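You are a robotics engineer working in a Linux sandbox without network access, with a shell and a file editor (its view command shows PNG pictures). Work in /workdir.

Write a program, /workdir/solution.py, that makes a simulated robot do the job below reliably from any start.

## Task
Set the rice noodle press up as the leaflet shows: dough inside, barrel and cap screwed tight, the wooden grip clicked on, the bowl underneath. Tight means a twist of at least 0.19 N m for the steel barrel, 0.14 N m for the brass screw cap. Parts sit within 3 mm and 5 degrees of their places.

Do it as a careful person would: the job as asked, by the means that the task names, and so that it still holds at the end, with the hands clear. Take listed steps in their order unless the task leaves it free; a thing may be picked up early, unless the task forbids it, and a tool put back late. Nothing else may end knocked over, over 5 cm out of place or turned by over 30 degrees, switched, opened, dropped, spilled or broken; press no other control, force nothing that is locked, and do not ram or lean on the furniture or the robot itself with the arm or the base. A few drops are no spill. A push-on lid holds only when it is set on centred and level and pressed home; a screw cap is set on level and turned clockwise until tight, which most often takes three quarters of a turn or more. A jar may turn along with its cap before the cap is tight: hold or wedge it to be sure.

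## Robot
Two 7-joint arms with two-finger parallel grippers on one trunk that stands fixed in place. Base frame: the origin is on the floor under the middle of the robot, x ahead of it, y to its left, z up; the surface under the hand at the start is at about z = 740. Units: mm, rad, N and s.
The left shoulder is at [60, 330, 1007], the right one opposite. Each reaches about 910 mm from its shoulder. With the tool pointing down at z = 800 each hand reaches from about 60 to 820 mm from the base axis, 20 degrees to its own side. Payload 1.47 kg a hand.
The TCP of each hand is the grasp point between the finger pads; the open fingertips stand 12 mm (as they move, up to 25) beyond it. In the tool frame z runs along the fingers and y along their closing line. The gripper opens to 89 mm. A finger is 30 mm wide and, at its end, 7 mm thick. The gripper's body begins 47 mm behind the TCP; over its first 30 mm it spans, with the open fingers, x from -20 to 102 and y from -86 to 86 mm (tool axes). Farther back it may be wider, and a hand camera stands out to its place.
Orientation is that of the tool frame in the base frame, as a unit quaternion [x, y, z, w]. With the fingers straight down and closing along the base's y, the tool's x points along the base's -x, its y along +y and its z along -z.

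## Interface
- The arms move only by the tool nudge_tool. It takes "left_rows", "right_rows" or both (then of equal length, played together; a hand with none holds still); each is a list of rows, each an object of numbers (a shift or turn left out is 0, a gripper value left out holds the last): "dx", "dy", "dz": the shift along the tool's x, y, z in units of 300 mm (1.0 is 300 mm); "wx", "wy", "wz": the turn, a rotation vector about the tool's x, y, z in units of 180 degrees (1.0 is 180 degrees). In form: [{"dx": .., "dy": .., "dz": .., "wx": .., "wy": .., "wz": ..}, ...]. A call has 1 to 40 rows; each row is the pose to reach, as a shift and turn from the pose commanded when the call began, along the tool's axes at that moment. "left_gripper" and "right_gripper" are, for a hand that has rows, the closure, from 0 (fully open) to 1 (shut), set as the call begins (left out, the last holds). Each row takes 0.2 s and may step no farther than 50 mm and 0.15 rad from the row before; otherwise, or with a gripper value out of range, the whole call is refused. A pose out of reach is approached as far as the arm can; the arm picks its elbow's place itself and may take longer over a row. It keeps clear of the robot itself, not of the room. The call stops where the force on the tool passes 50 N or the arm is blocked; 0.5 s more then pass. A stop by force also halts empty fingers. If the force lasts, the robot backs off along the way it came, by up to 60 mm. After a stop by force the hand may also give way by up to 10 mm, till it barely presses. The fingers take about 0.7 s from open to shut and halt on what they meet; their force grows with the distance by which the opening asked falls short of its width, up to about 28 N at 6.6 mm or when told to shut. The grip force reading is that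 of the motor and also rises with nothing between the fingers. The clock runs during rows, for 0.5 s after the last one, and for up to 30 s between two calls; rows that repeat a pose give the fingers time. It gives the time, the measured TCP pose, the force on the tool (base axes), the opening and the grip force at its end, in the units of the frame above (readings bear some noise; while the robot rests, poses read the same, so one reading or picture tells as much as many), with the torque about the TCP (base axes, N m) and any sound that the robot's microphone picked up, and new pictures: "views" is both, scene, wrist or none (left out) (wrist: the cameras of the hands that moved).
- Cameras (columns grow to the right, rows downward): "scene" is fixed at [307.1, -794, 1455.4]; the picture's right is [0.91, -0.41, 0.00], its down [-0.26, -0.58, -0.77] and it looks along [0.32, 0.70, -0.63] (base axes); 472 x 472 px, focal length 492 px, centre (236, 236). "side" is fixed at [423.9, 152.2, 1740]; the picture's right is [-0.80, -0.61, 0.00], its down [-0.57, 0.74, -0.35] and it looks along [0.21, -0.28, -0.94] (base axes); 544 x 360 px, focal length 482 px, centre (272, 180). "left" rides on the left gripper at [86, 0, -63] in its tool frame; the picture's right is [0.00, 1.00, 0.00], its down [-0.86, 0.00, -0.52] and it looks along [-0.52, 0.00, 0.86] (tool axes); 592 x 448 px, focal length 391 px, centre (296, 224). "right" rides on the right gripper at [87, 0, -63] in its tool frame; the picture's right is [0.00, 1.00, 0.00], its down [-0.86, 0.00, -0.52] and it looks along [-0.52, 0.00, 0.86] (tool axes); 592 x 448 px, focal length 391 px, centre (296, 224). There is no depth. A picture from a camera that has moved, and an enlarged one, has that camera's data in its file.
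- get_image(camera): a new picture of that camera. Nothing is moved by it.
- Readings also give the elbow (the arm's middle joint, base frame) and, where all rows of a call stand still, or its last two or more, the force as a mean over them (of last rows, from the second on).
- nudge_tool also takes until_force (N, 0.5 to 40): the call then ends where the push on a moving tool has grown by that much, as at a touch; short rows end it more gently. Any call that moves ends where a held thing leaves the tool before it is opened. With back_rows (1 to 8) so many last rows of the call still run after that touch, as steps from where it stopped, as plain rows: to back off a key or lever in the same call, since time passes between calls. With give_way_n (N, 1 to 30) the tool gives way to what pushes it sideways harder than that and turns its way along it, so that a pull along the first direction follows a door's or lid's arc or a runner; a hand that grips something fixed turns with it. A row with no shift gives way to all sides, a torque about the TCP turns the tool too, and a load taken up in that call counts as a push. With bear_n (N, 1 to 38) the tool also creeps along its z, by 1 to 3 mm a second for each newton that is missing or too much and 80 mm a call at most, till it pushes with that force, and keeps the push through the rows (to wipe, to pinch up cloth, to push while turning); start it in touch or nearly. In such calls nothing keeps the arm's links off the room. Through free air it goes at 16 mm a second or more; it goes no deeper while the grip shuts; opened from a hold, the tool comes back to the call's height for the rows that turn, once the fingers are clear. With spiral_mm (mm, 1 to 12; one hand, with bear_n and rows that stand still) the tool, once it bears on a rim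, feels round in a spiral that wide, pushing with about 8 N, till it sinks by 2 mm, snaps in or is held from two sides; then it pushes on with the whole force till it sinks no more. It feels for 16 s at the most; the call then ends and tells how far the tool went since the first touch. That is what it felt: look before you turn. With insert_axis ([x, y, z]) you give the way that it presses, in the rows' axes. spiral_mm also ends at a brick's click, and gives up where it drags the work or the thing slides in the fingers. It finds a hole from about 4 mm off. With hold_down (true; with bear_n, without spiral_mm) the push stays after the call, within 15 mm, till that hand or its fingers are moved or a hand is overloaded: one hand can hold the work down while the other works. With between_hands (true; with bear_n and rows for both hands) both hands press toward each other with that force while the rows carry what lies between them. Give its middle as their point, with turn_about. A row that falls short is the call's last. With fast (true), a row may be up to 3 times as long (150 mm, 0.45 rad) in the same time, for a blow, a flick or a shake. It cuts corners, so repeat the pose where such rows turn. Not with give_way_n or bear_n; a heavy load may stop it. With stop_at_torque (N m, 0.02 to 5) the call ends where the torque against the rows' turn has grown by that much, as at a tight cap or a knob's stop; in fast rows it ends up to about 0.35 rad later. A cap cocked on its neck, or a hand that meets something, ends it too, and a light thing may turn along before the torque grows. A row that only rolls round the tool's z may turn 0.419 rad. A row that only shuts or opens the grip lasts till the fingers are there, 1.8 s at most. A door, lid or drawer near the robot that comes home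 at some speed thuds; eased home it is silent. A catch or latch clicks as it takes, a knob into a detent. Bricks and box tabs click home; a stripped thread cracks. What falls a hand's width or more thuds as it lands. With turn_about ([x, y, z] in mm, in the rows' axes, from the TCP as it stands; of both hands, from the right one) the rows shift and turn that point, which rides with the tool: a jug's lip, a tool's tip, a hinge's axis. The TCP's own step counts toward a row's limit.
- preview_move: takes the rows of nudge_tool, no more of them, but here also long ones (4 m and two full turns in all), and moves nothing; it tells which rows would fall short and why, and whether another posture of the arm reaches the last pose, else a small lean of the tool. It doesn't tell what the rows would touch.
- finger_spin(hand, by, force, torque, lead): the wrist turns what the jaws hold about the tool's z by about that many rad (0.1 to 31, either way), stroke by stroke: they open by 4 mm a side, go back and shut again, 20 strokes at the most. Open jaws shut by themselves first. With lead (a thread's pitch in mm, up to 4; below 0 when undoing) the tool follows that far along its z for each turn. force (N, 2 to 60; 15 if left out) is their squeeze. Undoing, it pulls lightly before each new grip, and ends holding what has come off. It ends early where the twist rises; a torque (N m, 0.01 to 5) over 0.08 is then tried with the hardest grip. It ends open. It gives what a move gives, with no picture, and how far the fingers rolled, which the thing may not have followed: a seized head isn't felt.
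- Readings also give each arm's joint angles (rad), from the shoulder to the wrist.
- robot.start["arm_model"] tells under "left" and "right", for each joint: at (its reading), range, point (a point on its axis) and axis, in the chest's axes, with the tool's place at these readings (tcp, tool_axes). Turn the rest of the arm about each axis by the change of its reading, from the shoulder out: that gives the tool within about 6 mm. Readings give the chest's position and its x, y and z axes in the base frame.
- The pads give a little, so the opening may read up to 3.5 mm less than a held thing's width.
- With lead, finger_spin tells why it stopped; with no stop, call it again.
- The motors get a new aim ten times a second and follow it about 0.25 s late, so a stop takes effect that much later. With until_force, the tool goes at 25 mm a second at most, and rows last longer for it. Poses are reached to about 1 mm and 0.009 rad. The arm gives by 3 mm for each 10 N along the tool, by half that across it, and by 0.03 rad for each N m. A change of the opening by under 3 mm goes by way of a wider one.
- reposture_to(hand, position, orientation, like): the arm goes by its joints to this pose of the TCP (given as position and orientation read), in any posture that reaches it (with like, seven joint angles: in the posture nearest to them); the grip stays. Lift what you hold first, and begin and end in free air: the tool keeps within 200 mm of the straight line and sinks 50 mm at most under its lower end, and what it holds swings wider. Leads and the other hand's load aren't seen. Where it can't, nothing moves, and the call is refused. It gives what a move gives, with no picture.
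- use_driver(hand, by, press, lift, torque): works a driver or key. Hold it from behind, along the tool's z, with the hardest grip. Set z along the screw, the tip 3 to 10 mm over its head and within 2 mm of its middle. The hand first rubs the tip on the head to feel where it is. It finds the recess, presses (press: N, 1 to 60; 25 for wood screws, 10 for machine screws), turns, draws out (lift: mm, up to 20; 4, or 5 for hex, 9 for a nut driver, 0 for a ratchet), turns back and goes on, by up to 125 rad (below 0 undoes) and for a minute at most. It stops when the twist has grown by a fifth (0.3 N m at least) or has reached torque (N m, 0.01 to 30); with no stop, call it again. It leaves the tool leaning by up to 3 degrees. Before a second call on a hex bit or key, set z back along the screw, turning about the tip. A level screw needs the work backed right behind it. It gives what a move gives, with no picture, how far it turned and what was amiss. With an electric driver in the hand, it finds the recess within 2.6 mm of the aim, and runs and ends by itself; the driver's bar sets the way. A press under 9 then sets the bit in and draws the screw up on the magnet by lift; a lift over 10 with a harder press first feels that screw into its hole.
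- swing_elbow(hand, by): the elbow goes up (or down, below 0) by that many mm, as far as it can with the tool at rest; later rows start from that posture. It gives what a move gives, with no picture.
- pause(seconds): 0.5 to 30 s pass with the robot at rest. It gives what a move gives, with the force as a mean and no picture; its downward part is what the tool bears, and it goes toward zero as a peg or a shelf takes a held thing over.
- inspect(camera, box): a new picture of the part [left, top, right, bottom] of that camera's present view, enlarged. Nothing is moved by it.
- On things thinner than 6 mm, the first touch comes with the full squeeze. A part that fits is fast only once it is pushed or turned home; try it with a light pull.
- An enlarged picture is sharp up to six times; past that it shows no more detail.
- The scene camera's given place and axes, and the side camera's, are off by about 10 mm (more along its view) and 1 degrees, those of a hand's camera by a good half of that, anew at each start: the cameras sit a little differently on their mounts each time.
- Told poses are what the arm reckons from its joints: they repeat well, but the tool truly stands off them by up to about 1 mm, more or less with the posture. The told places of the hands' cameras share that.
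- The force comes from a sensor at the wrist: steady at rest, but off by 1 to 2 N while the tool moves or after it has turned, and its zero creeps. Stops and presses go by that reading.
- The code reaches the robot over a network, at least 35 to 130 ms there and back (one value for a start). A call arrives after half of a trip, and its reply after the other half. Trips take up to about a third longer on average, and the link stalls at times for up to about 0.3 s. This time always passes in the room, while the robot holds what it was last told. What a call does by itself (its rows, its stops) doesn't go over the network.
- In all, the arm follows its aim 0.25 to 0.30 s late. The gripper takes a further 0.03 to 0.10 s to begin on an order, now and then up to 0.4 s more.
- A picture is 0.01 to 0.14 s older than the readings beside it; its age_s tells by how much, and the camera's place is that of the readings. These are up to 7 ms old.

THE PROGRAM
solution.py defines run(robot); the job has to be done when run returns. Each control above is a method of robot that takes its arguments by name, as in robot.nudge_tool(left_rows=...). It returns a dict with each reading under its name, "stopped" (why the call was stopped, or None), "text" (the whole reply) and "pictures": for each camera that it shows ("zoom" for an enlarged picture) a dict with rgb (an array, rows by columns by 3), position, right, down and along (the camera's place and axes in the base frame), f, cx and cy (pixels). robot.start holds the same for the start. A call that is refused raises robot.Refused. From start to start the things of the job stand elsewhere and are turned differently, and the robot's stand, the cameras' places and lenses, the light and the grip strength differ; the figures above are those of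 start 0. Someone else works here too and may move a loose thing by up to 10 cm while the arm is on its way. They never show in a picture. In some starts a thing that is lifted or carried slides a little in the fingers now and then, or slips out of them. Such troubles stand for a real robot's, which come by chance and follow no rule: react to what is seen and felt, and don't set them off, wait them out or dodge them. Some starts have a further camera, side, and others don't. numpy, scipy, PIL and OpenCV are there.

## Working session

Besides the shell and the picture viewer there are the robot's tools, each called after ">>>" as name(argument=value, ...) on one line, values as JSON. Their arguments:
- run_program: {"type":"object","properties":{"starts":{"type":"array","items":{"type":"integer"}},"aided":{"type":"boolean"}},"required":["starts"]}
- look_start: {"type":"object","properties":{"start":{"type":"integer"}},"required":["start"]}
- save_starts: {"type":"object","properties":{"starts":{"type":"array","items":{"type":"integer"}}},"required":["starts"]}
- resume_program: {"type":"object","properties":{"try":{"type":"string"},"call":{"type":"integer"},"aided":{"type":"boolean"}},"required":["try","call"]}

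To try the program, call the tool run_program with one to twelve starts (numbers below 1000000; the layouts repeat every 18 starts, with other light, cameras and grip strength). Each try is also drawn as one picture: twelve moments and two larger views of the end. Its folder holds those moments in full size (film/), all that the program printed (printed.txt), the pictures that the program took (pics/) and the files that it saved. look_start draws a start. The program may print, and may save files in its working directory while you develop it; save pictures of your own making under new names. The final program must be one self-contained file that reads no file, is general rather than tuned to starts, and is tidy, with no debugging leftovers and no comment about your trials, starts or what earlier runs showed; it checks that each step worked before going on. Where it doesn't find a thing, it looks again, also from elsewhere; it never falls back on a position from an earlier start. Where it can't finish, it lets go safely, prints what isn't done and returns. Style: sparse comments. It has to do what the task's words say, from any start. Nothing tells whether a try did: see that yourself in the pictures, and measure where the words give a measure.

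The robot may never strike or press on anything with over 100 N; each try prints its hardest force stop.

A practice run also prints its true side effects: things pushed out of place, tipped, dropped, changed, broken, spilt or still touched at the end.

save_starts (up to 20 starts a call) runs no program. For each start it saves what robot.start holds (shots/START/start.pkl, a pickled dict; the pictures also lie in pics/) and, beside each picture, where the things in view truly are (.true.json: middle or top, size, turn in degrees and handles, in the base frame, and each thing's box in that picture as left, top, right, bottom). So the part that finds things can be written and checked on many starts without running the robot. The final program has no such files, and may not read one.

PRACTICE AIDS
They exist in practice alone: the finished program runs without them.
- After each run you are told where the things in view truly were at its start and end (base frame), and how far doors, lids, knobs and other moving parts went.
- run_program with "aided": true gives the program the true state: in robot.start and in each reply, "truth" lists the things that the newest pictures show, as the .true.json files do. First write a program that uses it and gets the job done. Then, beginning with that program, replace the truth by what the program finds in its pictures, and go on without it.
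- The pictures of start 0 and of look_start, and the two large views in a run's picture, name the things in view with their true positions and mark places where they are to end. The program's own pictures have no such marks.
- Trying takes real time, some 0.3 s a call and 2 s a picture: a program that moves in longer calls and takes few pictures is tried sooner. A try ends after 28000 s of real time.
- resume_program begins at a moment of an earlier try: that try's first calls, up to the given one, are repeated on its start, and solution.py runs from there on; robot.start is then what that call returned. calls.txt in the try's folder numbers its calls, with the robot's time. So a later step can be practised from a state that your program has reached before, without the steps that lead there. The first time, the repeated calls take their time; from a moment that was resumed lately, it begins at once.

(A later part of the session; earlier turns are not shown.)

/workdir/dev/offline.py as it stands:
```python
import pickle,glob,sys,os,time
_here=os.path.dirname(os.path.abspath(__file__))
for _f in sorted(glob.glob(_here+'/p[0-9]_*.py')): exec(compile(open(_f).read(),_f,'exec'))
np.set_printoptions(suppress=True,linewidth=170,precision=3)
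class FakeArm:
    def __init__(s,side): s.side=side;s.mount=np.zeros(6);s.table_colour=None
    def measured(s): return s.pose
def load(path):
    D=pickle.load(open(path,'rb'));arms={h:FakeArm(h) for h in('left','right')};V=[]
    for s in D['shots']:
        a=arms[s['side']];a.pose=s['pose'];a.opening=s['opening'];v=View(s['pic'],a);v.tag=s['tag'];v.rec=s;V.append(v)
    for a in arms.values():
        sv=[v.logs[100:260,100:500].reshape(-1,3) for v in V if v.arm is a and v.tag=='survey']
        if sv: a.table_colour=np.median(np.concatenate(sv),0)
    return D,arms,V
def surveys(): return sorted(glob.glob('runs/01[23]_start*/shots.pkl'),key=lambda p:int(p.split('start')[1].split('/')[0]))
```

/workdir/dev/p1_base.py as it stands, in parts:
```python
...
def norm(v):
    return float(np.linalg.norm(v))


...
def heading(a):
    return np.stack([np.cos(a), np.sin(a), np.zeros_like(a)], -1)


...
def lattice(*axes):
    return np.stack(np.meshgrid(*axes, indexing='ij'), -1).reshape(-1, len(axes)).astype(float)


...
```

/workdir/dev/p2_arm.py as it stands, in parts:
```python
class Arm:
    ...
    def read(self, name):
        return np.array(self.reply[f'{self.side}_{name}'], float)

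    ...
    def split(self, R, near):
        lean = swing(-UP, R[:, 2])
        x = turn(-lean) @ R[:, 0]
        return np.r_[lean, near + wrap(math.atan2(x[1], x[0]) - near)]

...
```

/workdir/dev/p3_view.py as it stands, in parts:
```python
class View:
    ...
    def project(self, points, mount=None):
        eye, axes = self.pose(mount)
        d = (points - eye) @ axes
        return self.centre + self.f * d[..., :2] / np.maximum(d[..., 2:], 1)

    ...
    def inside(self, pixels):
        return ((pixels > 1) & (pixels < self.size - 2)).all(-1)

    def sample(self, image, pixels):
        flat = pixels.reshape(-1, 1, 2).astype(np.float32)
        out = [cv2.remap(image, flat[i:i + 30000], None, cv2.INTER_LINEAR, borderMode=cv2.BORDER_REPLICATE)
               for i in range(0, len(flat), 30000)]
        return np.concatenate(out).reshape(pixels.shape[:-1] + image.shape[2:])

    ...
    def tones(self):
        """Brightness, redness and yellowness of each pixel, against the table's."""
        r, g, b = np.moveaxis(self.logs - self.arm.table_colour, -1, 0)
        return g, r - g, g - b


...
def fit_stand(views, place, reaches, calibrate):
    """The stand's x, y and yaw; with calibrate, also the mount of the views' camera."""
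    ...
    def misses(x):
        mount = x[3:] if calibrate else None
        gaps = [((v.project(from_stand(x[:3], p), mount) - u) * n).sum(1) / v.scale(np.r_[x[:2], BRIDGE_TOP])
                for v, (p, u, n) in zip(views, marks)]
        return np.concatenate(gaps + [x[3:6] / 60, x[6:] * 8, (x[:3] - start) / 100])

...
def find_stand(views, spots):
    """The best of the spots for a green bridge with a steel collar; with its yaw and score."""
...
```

```bash
cd /workdir; cat dev/mont.py; cat dev/ortho.py; python3 - <<'E'
exec(open('dev/offline.py').read().replace('__file__',"'dev/offline.py'"))
D,arms,V=load(surveys()[2])
import json
for k,t in D['truth'].items(): print(k,t)
ims=[v.rgb.astype(np.uint8) for v in V]
rows=[np.hstack(ims[i:i+4]) for i in range(0,12,4)]
im=np.vstack(rows); im=cv2.resize(im,None,fx=.8,fy=.8,interpolation=cv2.INTER_AREA)
cv2.imwrite('view/a.png',im[...,::-1])
E
```

```text
import sys
from PIL import Image
out=sys.argv[1]; cols=int(sys.argv[2]); w=int(sys.argv[3]); fs=sys.argv[4:]
ims=[Image.open(f).convert('RGB') for f in fs]
ims=[i.resize((w,int(i.height*w/i.width)),Image.LANCZOS) for i in ims]
h=max(i.height for i in ims)
rows=(len(ims)+cols-1)//cols
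M=Image.new('RGB',(cols*w,rows*h))
from PIL import ImageDraw
import os
for k,i in enumerate(ims):
    ImageDraw.Draw(i).text((3,3),'/'.join(fs[k].split('/')[-3:]),fill=(255,255,0))
    M.paste(i,((k%cols)*w,(k//cols)*h))
M.save(out)
import pickle, numpy as np, cv2
from scipy.spatial.transform import Rotation as Rot
from PIL import Image, ImageDraw
def cam(p,x):
    c=np.array(p['position']);R=np.array([p['right'],p['down'],p['along']]).T
    return c+R@x[0:3],R@Rot.from_rotvec(x[3:6]).as_matrix()
def proj(p,x,P):
    c,R=cam(p,x);d=(P-c)@R
    return np.array([p['cx'],p['cy']])-0.5+p['f']*d[...,:2]/d[...,2:]
def plane(p,x,O,e1,e2,a,b,s,grid=10):
    A,B=np.meshgrid(np.arange(a[0],a[1],1/s),np.arange(b[1],b[0],-1/s))
    u=proj(p,x,np.array(O)+A[...,None]*np.array(e1)+B[...,None]*np.array(e2)).astype(np.float32)
    im=cv2.remap(p['rgb'],u[...,0],u[...,1],cv2.INTER_CUBIC)
    im=(255*(im/255)**0.7).astype(np.uint8)
    I=Image.fromarray(im);d=ImageDraw.Draw(I,'RGBA')
    for v in range(int(np.ceil(a[0]/grid))*grid,int(a[1]),grid):
        d.line([((v-a[0])*s,0),((v-a[0])*s,I.height)],fill=(0,255,255,70));d.text(((v-a[0])*s+1,0),str(v),fill=(255,255,0))
    for v in range(int(np.ceil(b[0]/grid))*grid,int(b[1]),grid):
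        d.line([(0,(b[1]-v)*s),(I.width,(b[1]-v)*s)],fill=(0,255,255,70));d.text((0,(b[1]-v)*s),str(v),fill=(255,255,0))
    return I
def sheet(ims,W=1500):
    x=y=h=0;pos=[]
    for i in ims:
        if x+i.width>W: x=0;y+=h;h=0
        pos.append((x,y));x+=i.width+4;h=max(h,i.height+4)
    M=Image.new('RGB',(W,y+h))
    for i,p in zip(ims,pos): M.paste(i,p)
    return M
disc {'name': 'brass noodle disc', 'centre': [461.0, 244.0, 748.0], 'size': [42.0, 42.0, 16.0], 'yaw': 25.0, 'tilt': 0, 'foot_top_z': [740.0, 756.0]}
dough {'name': 'roll of rice dough', 'centre': [642.0, 142.0, 758.0], 'size': [36.0, 36.0, 45.0], 'yaw': -178.0, 'tilt': 90, 'foot_top_z': [733.0, 783.0]}
plunger {'name': 'press plunger', 'centre': [524.0, -118.0, 782.0], 'size': [42.0, 42.0, 85.0], 'yaw': -159.0, 'tilt': 0, 'foot_top_z': [740.0, 825.0]}
bowl {'name': 'blue-rimmed rice bowl', 'centre': [624.0, -447.0, 763.0], 'size': [106.0, 103.0, 47.0], 'yaw': -151.0, 'tilt': 0, 'foot_top_z': [740.0, 787.0]}
barrel {'name': 'steel barrel', 'centre': [691.0, 334.0, 787.0], 'size': [60.0, 60.0, 95.0], 'yaw': 164.0, 'tilt': 0, 'foot_top_z': [740.0, 835.0]}
cap {'name': 'brass screw cap', 'centre': [596.0, -263.0, 750.0], 'size': [58.0, 58.0, 20.0], 'yaw': -106.0, 'tilt': 0, 'foot_top_z': [740.0, 760.0]}
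grip {'name': 'wooden palm grip', 'centre': [917.0, -286.0, 759.0], 'size': [48.0, 48.0, 38.0], 'yaw': -123.0, 'tilt': 0, 'foot_top_z': [740.0, 778.0]}
```

View /workdir/view/a.png

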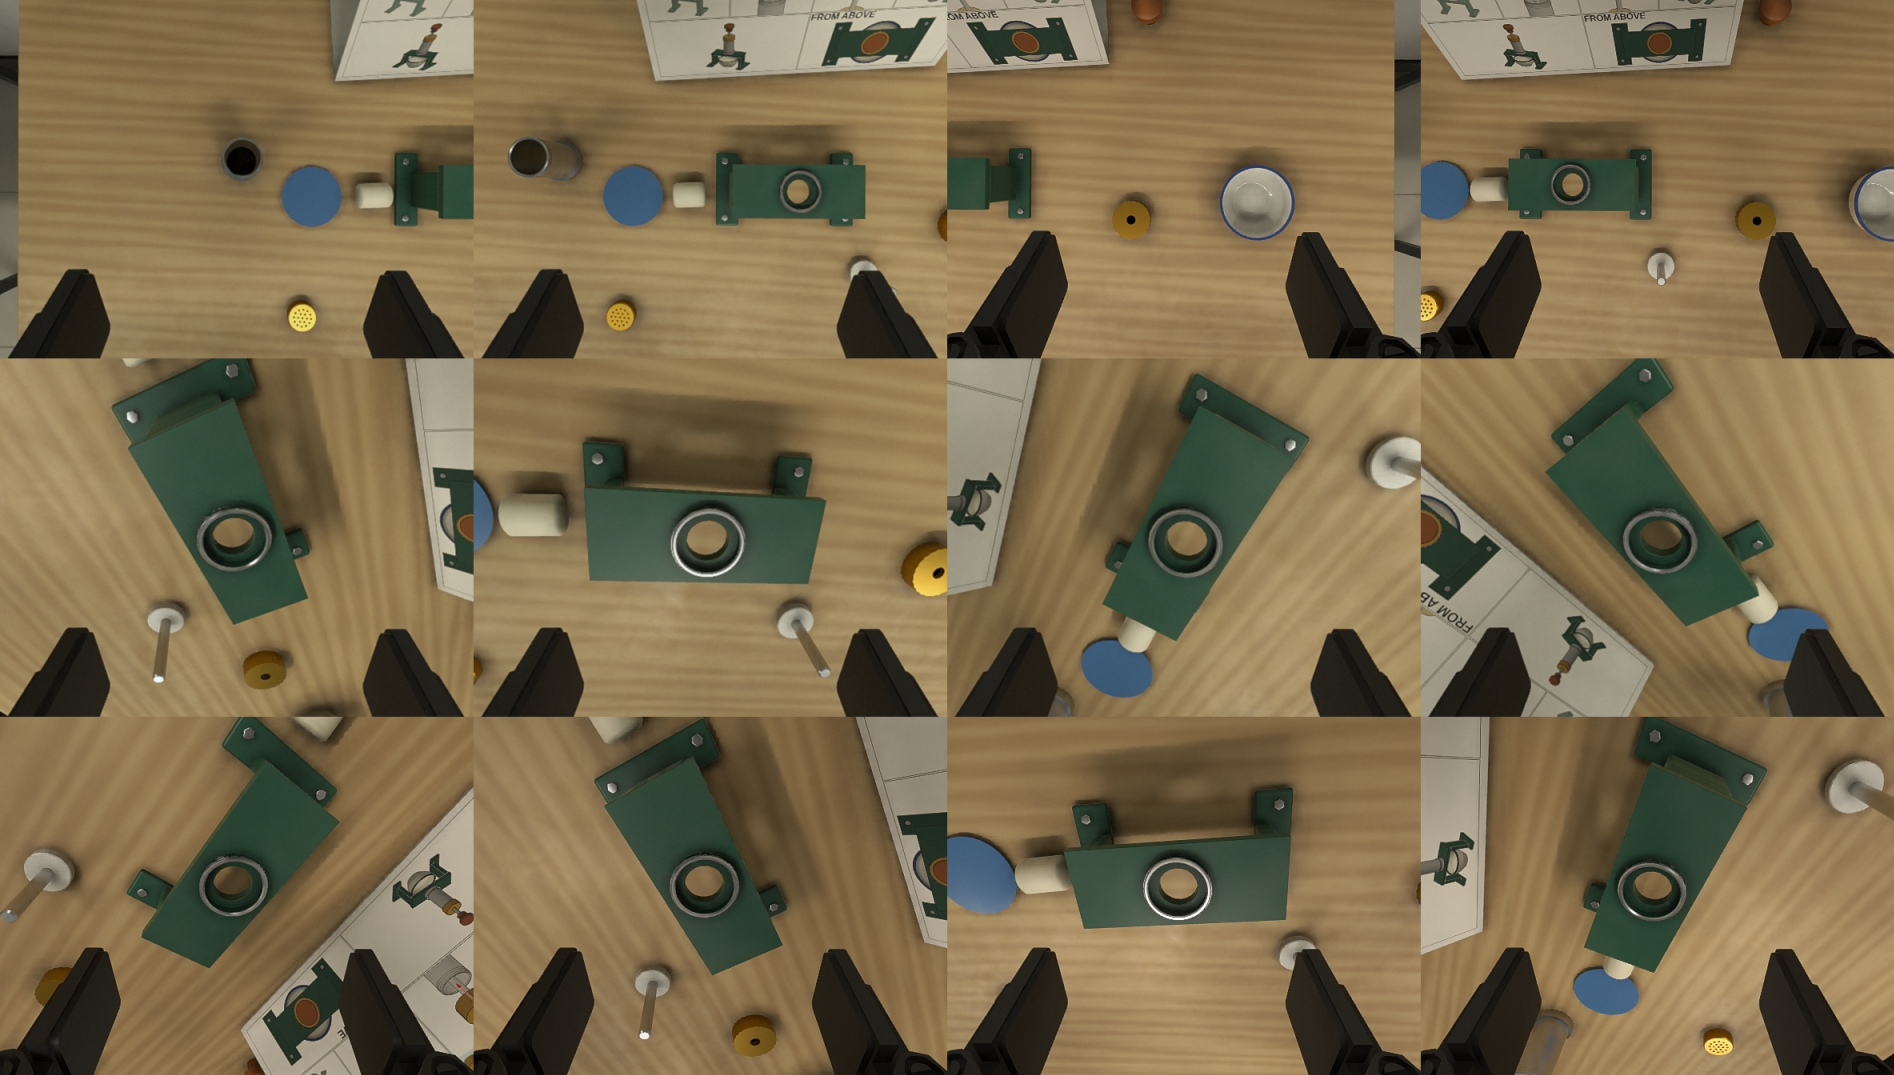

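```bash
cd /workdir; sed -i 's|\[x\[3:6\] / 60, x\[6:\] \* 8, (x\[:3\] - start) / 100\]|[x[3:6] / 40, x[6:] * 25, (x[:3] - start) / 100]|' dev/p3_view.py
cat > /tmp/t.py <<'E'
exec(open('dev/offline.py').read().replace('__file__',"'dev/offline.py'"))
CAL={}
for path in surveys():
    t0=time.time();D,arms,V=load(path)
    place,sc=find_stand([v for v in V if v.tag=='survey'],lattice(np.arange(450,850,5),np.arange(-500,500,5)))
    print(path[5:16],place,round(sc,2))
    for a in arms.values():
        vs=[v for v in V if v.arm is a]
        p,n=fit_stand(vs,place,(24,12,6,3,1.5),True)
        per=np.array([fit_stand([v],p,(2,1.5),False)[0]-p for v in vs if v.tag=='calib'])
        print('   ',a.side[0],p,int(n*len(vs)),a.mount[:3].round(1),a.mount[3:],abs(per).max(0)[:2].round(2))
        CAL[path,a.side]=(a.mount,p)
pickle.dump(CAL,open('dev/cal.pkl','wb'));print(time.time()-t0)
E
python3 /tmp/t.py
```

```text
012_start0/ [645.    -95.      0.035] 1.9
    l [650.077 -99.621  -0.   ] 583 [-1.   0.2 -7.1] [ 0.012  0.001 -0.005] [0.27 0.26]
    r [ 650.185 -100.582   -0.   ] 682 [ 6.5  7.3 -0. ] [ 0.007  0.003 -0.001] [0.06 0.18]
012_start1/ [650.     -5.     -0.105] 1.85
    l [650.203   1.039   0.   ] 567 [-2.9  1.2  6.4] [ 0.004  0.003 -0.   ] [0.07 0.31]
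    r [650.302  -0.978  -0.002] 605 [-0.1 -6.6 -3.9] [ 0.002 -0.011  0.005] [0.25 0.25]
012_start2/ [645.     -5.     -0.105] 1.88
    l [648.948  -0.289   0.001] 613 [-0.  -5.6  3.6] [-0.002 -0.001 -0.006] [0.08 0.39]
    r [650.163   0.103  -0.002] 626 [  2.2   3.5 -13.7] [ 0.003  0.003 -0.003] [0.08 0.16]
012_start3/ [655.    -60.     -0.035] 1.89
    l [650.357 -49.376  -0.001] 603 [ 6.  -1.   2.2] [-0.004  0.004 -0.007] [0.11 0.31]
    r [650.709 -49.189   0.003] 657 [-8.   3.7 -6.2] [-0.007  0.     0.   ] [0.13 0.07]
012_start4/ [655.    -90.      0.035] 1.93
    l [651.156 -99.536  -0.004] 577 [  1.1  -1.8 -22.8] [-0.009 -0.008  0.01 ] [0.12 0.08]
    r [ 650.145 -100.524    0.001] 668 [ 0.6 -2.4  0.7] [-0.002  0.008  0.003] [0.21 0.33]
012_start5/ [655.      0.      0.105] 1.82
    l [650.757   1.591  -0.001] 604 [ 1.2  7.7 -8.3] [-0.007  0.006  0.001] [0.11 0.21]
    r [650.364   0.408  -0.001] 594 [0.2 4.1 0.1] [-0.003 -0.006 -0.003] [0.09 0.17]
012_start6/ [650.     40.     -0.105] 1.83
    l [650.275  50.722   0.001] 653 [-11.4  -1.    2.2] [-0.004  0.004  0.004] [0.06 0.36]
    r [650.189  50.996   0.001] 603 [3.2 3.7 3.3] [0.001 0.001 0.003] [0.08 0.29]
012_start7/ [655.    -95.     -0.035] 1.9
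    l [ 650.093 -100.227    0.   ] 577 [-1.6 -3.7 11.1] [ 0.004  0.01  -0.01 ] [0.06 0.17]
    r [649.352 -99.077   0.001] 665 [1.8 3.5 0.9] [ 0.001 -0.    -0.001] [0.19 0.18]
012_start8/ [645.    300.      0.035] 1.92
    l [649.517 300.316   0.   ] 695 [ 0.5 -2.7  6.3] [-0.003  0.005 -0.007] [0.08 0.2 ]
    r [649.078 299.781  -0.001] 464 [ 5.6 -2.6 -6.5] [ 0.    -0.004  0.001] [0.16 0.45]
013_start9/ [655.    190.      0.105] 1.84
    l [649.895 200.121   0.001] 715 [-7.9  2.2 -1.2] [-0.007  0.    -0.   ] [0.15 0.19]
    r [650.223 200.329   0.001] 535 [ 1.5  2.4 -4. ] [ 0.005  0.004 -0.002] [0.08 0.17]
013_start10 [650.     55.      0.035] 1.82
    l [650.62   49.977   0.001] 595 [-0.8 -0.2 13. ] [0.004 0.004 0.002] [0.2  1.05]
    r [650.316  49.762  -0.002] 586 [ 2.7 -6.7 -1. ] [-0.011  0.004  0.003] [0.35 0.26]
013_start11 [650.    100.      0.035] 1.9
    l [649.951 101.087   0.001] 659 [-5.3 -2.4 -6.5] [-0.008  0.002 -0.011] [0.16 0.21]
    r [650.378 100.014  -0.   ] 581 [-3.5 -0.1  3.8] [0.005 0.007 0.008] [0.14 0.32]
013_start12 [655.     -5.     -0.035] 1.83
    l [649.849   0.14    0.001] 610 [-2.3 -1.6 -8.1] [-0.007 -0.001 -0.002] [0.26 0.4 ]
    r [649.541   0.798   0.   ] 619 [  1.9   4.  -11.4] [-0.002 -0.008  0.002] [0.1  0.21]
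013_start13 [645.      5.      0.105] 1.82
    l [650.386   0.585   0.001] 621 [-3.9  2.8 -8.2] [-0.01   0.011 -0.007] [0.13 0.06]
    r [649.212   0.207  -0.   ] 625 [-1.1 -3.7  4.2] [ 0.003 -0.002 -0.002] [0.05 0.21]
013_start14 [650.      0.     -0.105] 1.86
    l [649.674   0.633   0.002] 623 [ 1.9 -0.7  0.9] [-0.008 -0.002 -0.006] [0.16 0.18]
    r [650.116   0.469   0.   ] 600 [0.  2.5 4.1] [0.    0.004 0.001] [0.06 0.23]
013_start15 [645.      0.     -0.035] 1.8
    l [649.878   0.009   0.   ] 593 [-4.2 -2.6  1.6] [0.008 0.008 0.01 ] [0.12 0.4 ]
    r [650.22   -0.169   0.   ] 601 [ -1.7   1.2 -12.7] [-0.011  0.006  0.003] [0.06 0.21]
013_start16 [650.      5.      0.105] 1.87
    l [650.057  -0.993  -0.002] 633 [-0.7  1.7  3.5] [-0.004 -0.    -0.006] [0.14 0.12]
    r [650.094  -0.571  -0.001] 633 [ 0.5 -0.4 -3. ] [ 0.001  0.002 -0.001] [0.06 0.18]
013_start17 [650.      5.     -0.105] 1.84
    l [650.307   0.692  -0.   ] 612 [ 1.7 -1.4  8.6] [-0.002 -0.01   0.004] [0.17 0.52]
    r [650.622   0.492   0.001] 619 [ 0.9 -5.  -3.1] [-0.005  0.004 -0.001] [0.06 0.17]
1.3913922309875488
```

```bash
cd /workdir; python3 - <<'E'
import pickle,cv2,numpy as np
for r in ('006','007','009'):
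    S=pickle.load(open(f'runs/{r}_start0/shots.pkl','rb'))
    print(r,[(s['tag'] if isinstance(s,dict) else type(s)) for s in S], S[0].keys())
S=pickle.load(open('runs/006_start0/shots.pkl','rb'))+pickle.load(open('runs/007_start0/shots.pkl','rb'))
ims=[]
for s in S:
    if s['tag'].split()[0] in('hover','held','after'):
        im=s['pic']['rgb'].copy();cv2.putText(im,s['tag'],(5,25),0,.9,(255,255,0),2);ims.append(im)
while len(ims)%5: ims.append(ims[0]*0)
im=np.vstack([np.hstack(ims[i:i+5]) for i in range(0,len(ims),5)]);im=cv2.resize(im,None,fx=.66,fy=.66,interpolation=cv2.INTER_AREA)
cv2.imwrite('view/a.png',im[...,::-1]);print(im.shape)
E
```

```text
006 ['hover grip', '', 'hover plunger', '', 'hover disc', 'held disc', 'after disc', 'hover barrel', 'held barrel', 'after barrel', 'after barrel', 'after barrel', 'after barrel'] dict_keys(['pic', 'cam', 'tag', 'box', 'st', 'truth'])
007 ['', '', 'hover dough', 'held dough', 'after dough', 'hover plunger', 'held plunger', 'after plunger', 'hover cap', 'held cap', 'after cap', 'after cap', 'after plunger', '', 'after cap', 'after plunger', 'after barrel', 'hover grip', 'held grip', 'after grip', 'after grip', 'after plunger', 'after grip'] dict_keys(['pic', 'cam', 'tag', 'box', 'st', 'truth'])
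009 ['', '', '', '', '', '', ''] dict_keys(['pic', 'cam', 'tag', 'box', 'st', 'truth'])Traceback (most recent call last):
  File "<stdin>", line 8, in <module>
IndexError: list index out of range
```

```bash
cd /workdir; python3 - <<'E'
import pickle,cv2,numpy as np
S=pickle.load(open('runs/006_start0/shots.pkl','rb'))+pickle.load(open('runs/007_start0/shots.pkl','rb'))
ims=[]
for s in S:
    if s['tag'][:4] in('hove','held','afte') and s['cam'] in('left','right'):
        im=cv2.resize(s['pic']['rgb'],(592,448));cv2.putText(im,s['tag'],(5,25),0,.9,(255,255,0),2);ims.append(im)
while len(ims)%5: ims.append(ims[0]*0)
im=np.vstack([np.hstack(ims[i:i+5]) for i in range(0,len(ims),5)]);im=cv2.resize(im,None,fx=.66,fy=.66,interpolation=cv2.INTER_AREA)
cv2.imwrite('view/a.png',im[...,::-1]);print(im.shape); print(S[0]['st'].keys() if isinstance(S[0]['st'],dict) else S[0]['st'])
E
```

```text
(2070, 1954, 3)
dict_keys(['stopped', 't', 'left_position', 'left_orientation', 'left_ft_force', 'left_wrist_torque', 'left_opening', 'left_gripper_force', 'left_joint angles', 'left_elbow', 'right_position', 'right_orientation', 'right_ft_force', 'right_wrist_torque', 'right_opening', 'right_gripper_force', 'right_joint angles', 'right_elbow', 'chest position', 'chest axes', 'truth', "left joints allow a turn about the tool's z of", "right joints allow a turn about the tool's z of", 'left_mean force', 'right_mean force', 'stopped in row 13 (right hand)', 'stopped in row 8 (right hand)'])
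```

View /workdir/view/a.png

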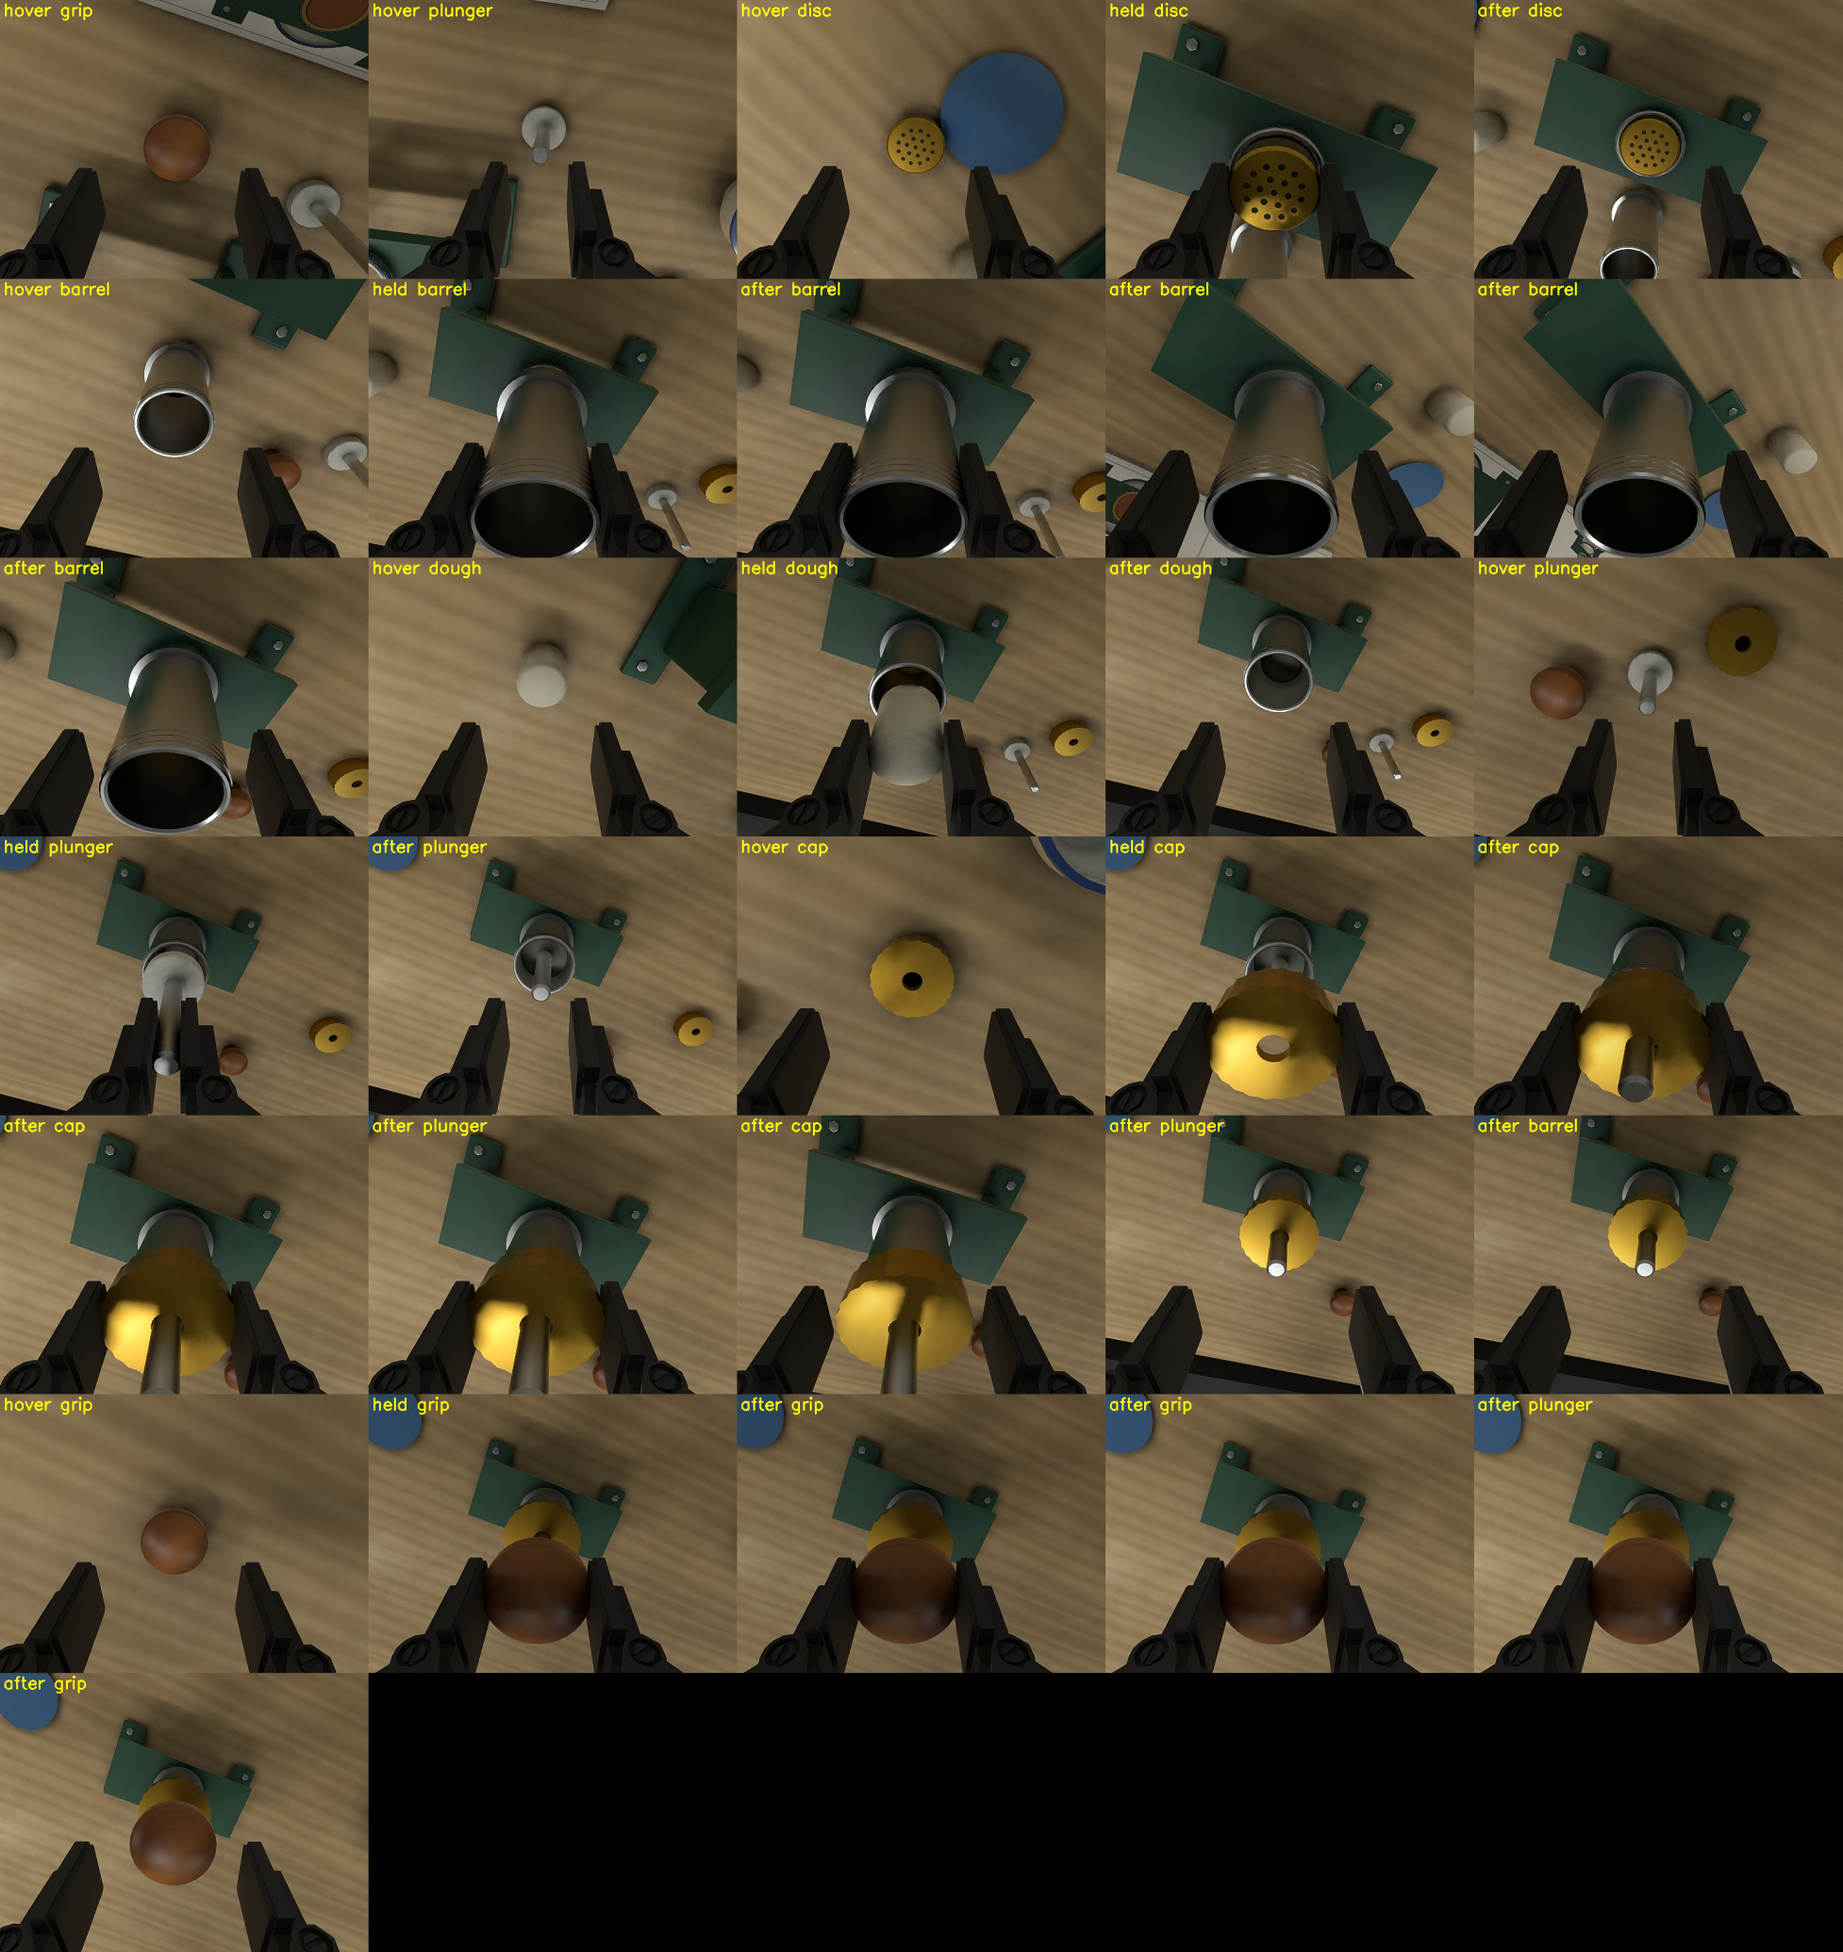

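```bash
cd /workdir; cat > /tmp/t2.py <<'E'
exec(open('dev/offline.py').read().replace('__file__',"'dev/offline.py'"))
CAL=pickle.load(open('dev/cal.pkl','rb'))
rows=[];ST={}
for path in surveys():
    D,arms,V=load(path)
    for a in arms.values(): a.mount=CAL[path,a.side][0]
    row=[]
    for k in('disc','barrel','dough','plunger','cap','grip','bowl'):
        t=D['truth'].get(k);tiles=[]
        if t:
            c=np.array(t['centre'])
            vs=[v for v in V if v.tag=='survey' and v.inside(v.project(c))]
            vs.sort(key=lambda v:norm(v.project(c)-v.centre))
            for v in vs[:2]:
                tiles.append(cv2.getRectSubPix(v.rgb,(100,100),tuple(map(float,v.project(c)))))
        while len(tiles)<2: tiles.append(np.zeros((100,100,3),np.float32))
        row+=tiles
    rows.append(np.hstack(row));print(path[5:16],[np.exp(a.table_colour).round() for a in arms.values()])
cv2.imwrite('view/a.png',np.vstack(rows)[...,::-1].astype(np.uint8))
E
python3 /tmp/t2.py
```

```text
012_start0/ [array([142., 122.,  89.], dtype=float32), array([115.,  98.,  70.], dtype=float32)]
012_start1/ [array([131., 115.,  88.], dtype=float32), array([123., 108.,  81.], dtype=float32)]
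012_start2/ [array([141., 117.,  81.], dtype=float32), array([148., 121.,  82.], dtype=float32)]
012_start3/ [array([125., 107.,  84.], dtype=float32), array([122.,  99.,  74.], dtype=float32)]
012_start4/ [array([129., 110.,  79.], dtype=float32), array([136., 111.,  80.], dtype=float32)]
012_start5/ [array([130., 107.,  77.], dtype=float32), array([138., 128.,  94.], dtype=float32)]
012_start6/ [array([158., 133., 101.], dtype=float32), array([137., 115.,  84.], dtype=float32)]
012_start7/ [array([168., 145., 104.], dtype=float32), array([137., 110.,  78.], dtype=float32)]
012_start8/ [array([117.,  99.,  74.], dtype=float32), array([149., 126.,  93.], dtype=float32)]
013_start9/ [array([135., 112.,  82.], dtype=float32), array([142., 119.,  87.], dtype=float32)]
013_start10 [array([129., 111.,  84.], dtype=float32), array([135., 117.,  86.], dtype=float32)]
013_start11 [array([116.,  95.,  71.], dtype=float32), array([126., 103.,  75.], dtype=float32)]
013_start12 [array([154., 133., 101.], dtype=float32), array([149., 130., 100.], dtype=float32)]
013_start13 [array([145., 116.,  81.], dtype=float32), array([143., 119.,  84.], dtype=float32)]
013_start14 [array([159., 137., 100.], dtype=float32), array([171., 144., 101.], dtype=float32)]
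013_start15 [array([138., 114.,  84.], dtype=float32), array([142., 120.,  88.], dtype=float32)]
013_start16 [array([123., 105.,  79.], dtype=float32), array([132., 114.,  86.], dtype=float32)]
013_start17 [array([127., 114.,  85.], dtype=float32), array([114.,  96.,  68.], dtype=float32)]
```

View /workdir/view/a.png

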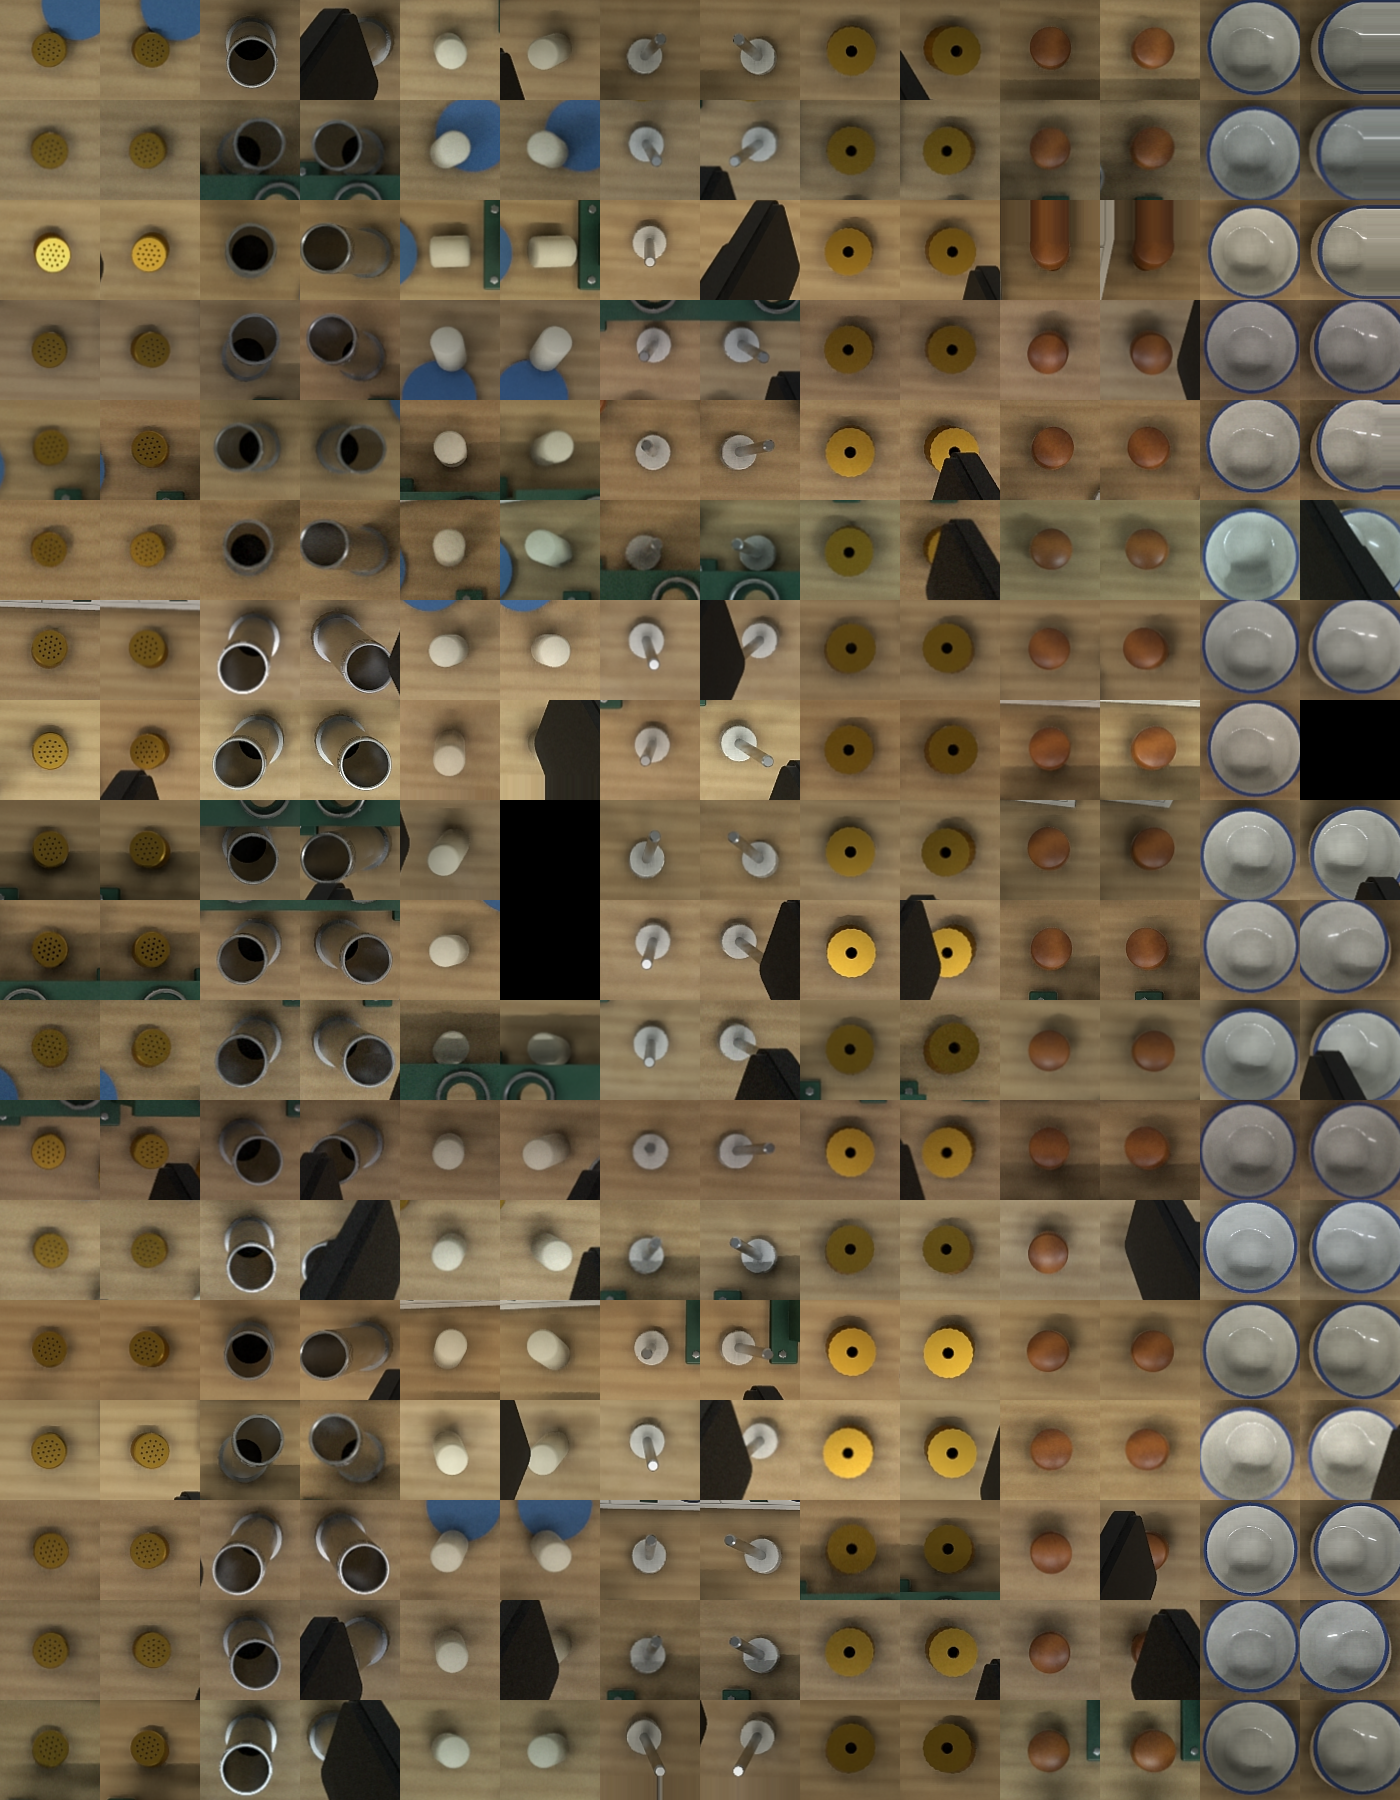

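```bash
cd /workdir; cat > /tmp/t2.py <<'E'
exec(open('dev/offline.py').read().replace('__file__',"'dev/offline.py'"))
CAL=pickle.load(open('dev/cal.pkl','rb'))
ST={}
ring=heading(np.linspace(0,6.28,16,endpoint=False))
spec={'disc':('disc',16,16),'bore':('barrel',12,95),'rim':('barrel',23.5,95),'dough':('dough',9,45),'piston':('plunger',15,10),'cap':('cap',18,20),'grip':('grip',14,35),'bowl':('bowl',30,20),'blue':('bowl',51.7,47),'wood':('cap',50,0),'wood2':('dough',40,0)}
for path in surveys():
    D,arms,V=load(path)
    for a in arms.values(): a.mount=CAL[path,a.side][0]
    for n,(k,r,z) in spec.items():
        t=D['truth'].get(k)
        if not t or t['tilt']>5: continue
        c=np.array([*t['centre'][:2],t['foot_top_z'][0]+z])
        vs=[v for v in V if v.tag=='survey' and v.inside(v.project(c))]
        vs.sort(key=lambda v:norm(v.project(c)-v.centre))
        for v in vs[:1]:
            ST.setdefault(n,[]).append(np.median(v.sample(np.dstack(v.tones()),v.project(c+ring*r)),0))
for n,s in ST.items():
    s=np.array(s);print(n.ljust(7),len(s),'min',s.min(0).round(2),'med',np.median(s,0).round(2),'max',s.max(0).round(2))
D,arms,V=load(surveys()[3]);v=V[1];b,r,y=v.tones()
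im=np.hstack([v.rgb[...,::-1],np.dstack([128+r*300]*3),np.dstack([128+y*200]*3)])
D,arms,V=load(surveys()[10]);v=V[1];b,r,y=v.tones()
im=np.vstack([im,np.hstack([v.rgb[...,::-1],np.dstack([128+r*300]*3),np.dstack([128+y*200]*3)])])
D,arms,V=load(surveys()[5]);v=V[3];b,r,y=v.tones()
im=np.vstack([im,np.hstack([v.rgb[...,::-1],np.dstack([128+r*300]*3),np.dstack([128+y*200]*3)])])
cv2.imwrite('view/a.png',im.clip(0,255).astype(np.uint8))
E
python3 /tmp/t2.py
```

```text
disc    18 min [-0.48 -0.09  0.37] med [-0.29  0.07  0.68] max [0.57 0.09 0.75]
bore    18 min [-2.28 -0.06 -0.22] med [-0.94 -0.04 -0.05] max [-0.84 -0.    0.07]
rim     18 min [-0.43 -0.17 -0.29] med [ 0.02 -0.15 -0.24] max [ 0.56 -0.12 -0.18]
dough   15 min [-0.24 -0.15 -0.19] med [ 0.45 -0.15 -0.18] max [ 0.52 -0.13 -0.12]
piston  18 min [-0.23 -0.17 -0.29] med [ 0.34 -0.16 -0.26] max [ 0.47 -0.15 -0.19]
cap     18 min [-0.46  0.05  0.65] med [-0.23  0.08  0.73] max [0.43 0.09 0.81]
grip    18 min [-0.6   0.2   0.03] med [-0.41  0.27  0.18] max [-0.2   0.29  0.24]
bowl    18 min [ 0.11 -0.17 -0.28] med [ 0.19 -0.17 -0.25] max [ 0.27 -0.16 -0.24]
blue    18 min [-0.59 -0.34 -0.7 ] med [-0.48 -0.28 -0.64] max [-0.3  -0.23 -0.55]
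wood    18 min [-0.26 -0.03 -0.05] med [ 0.05 -0.01 -0.02] max [0.2  0.01 0.02]
wood2   15 min [-0.45 -0.03 -0.03] med [ 0.04 -0.01  0.  ] max [0.12 0.01 0.05]
```

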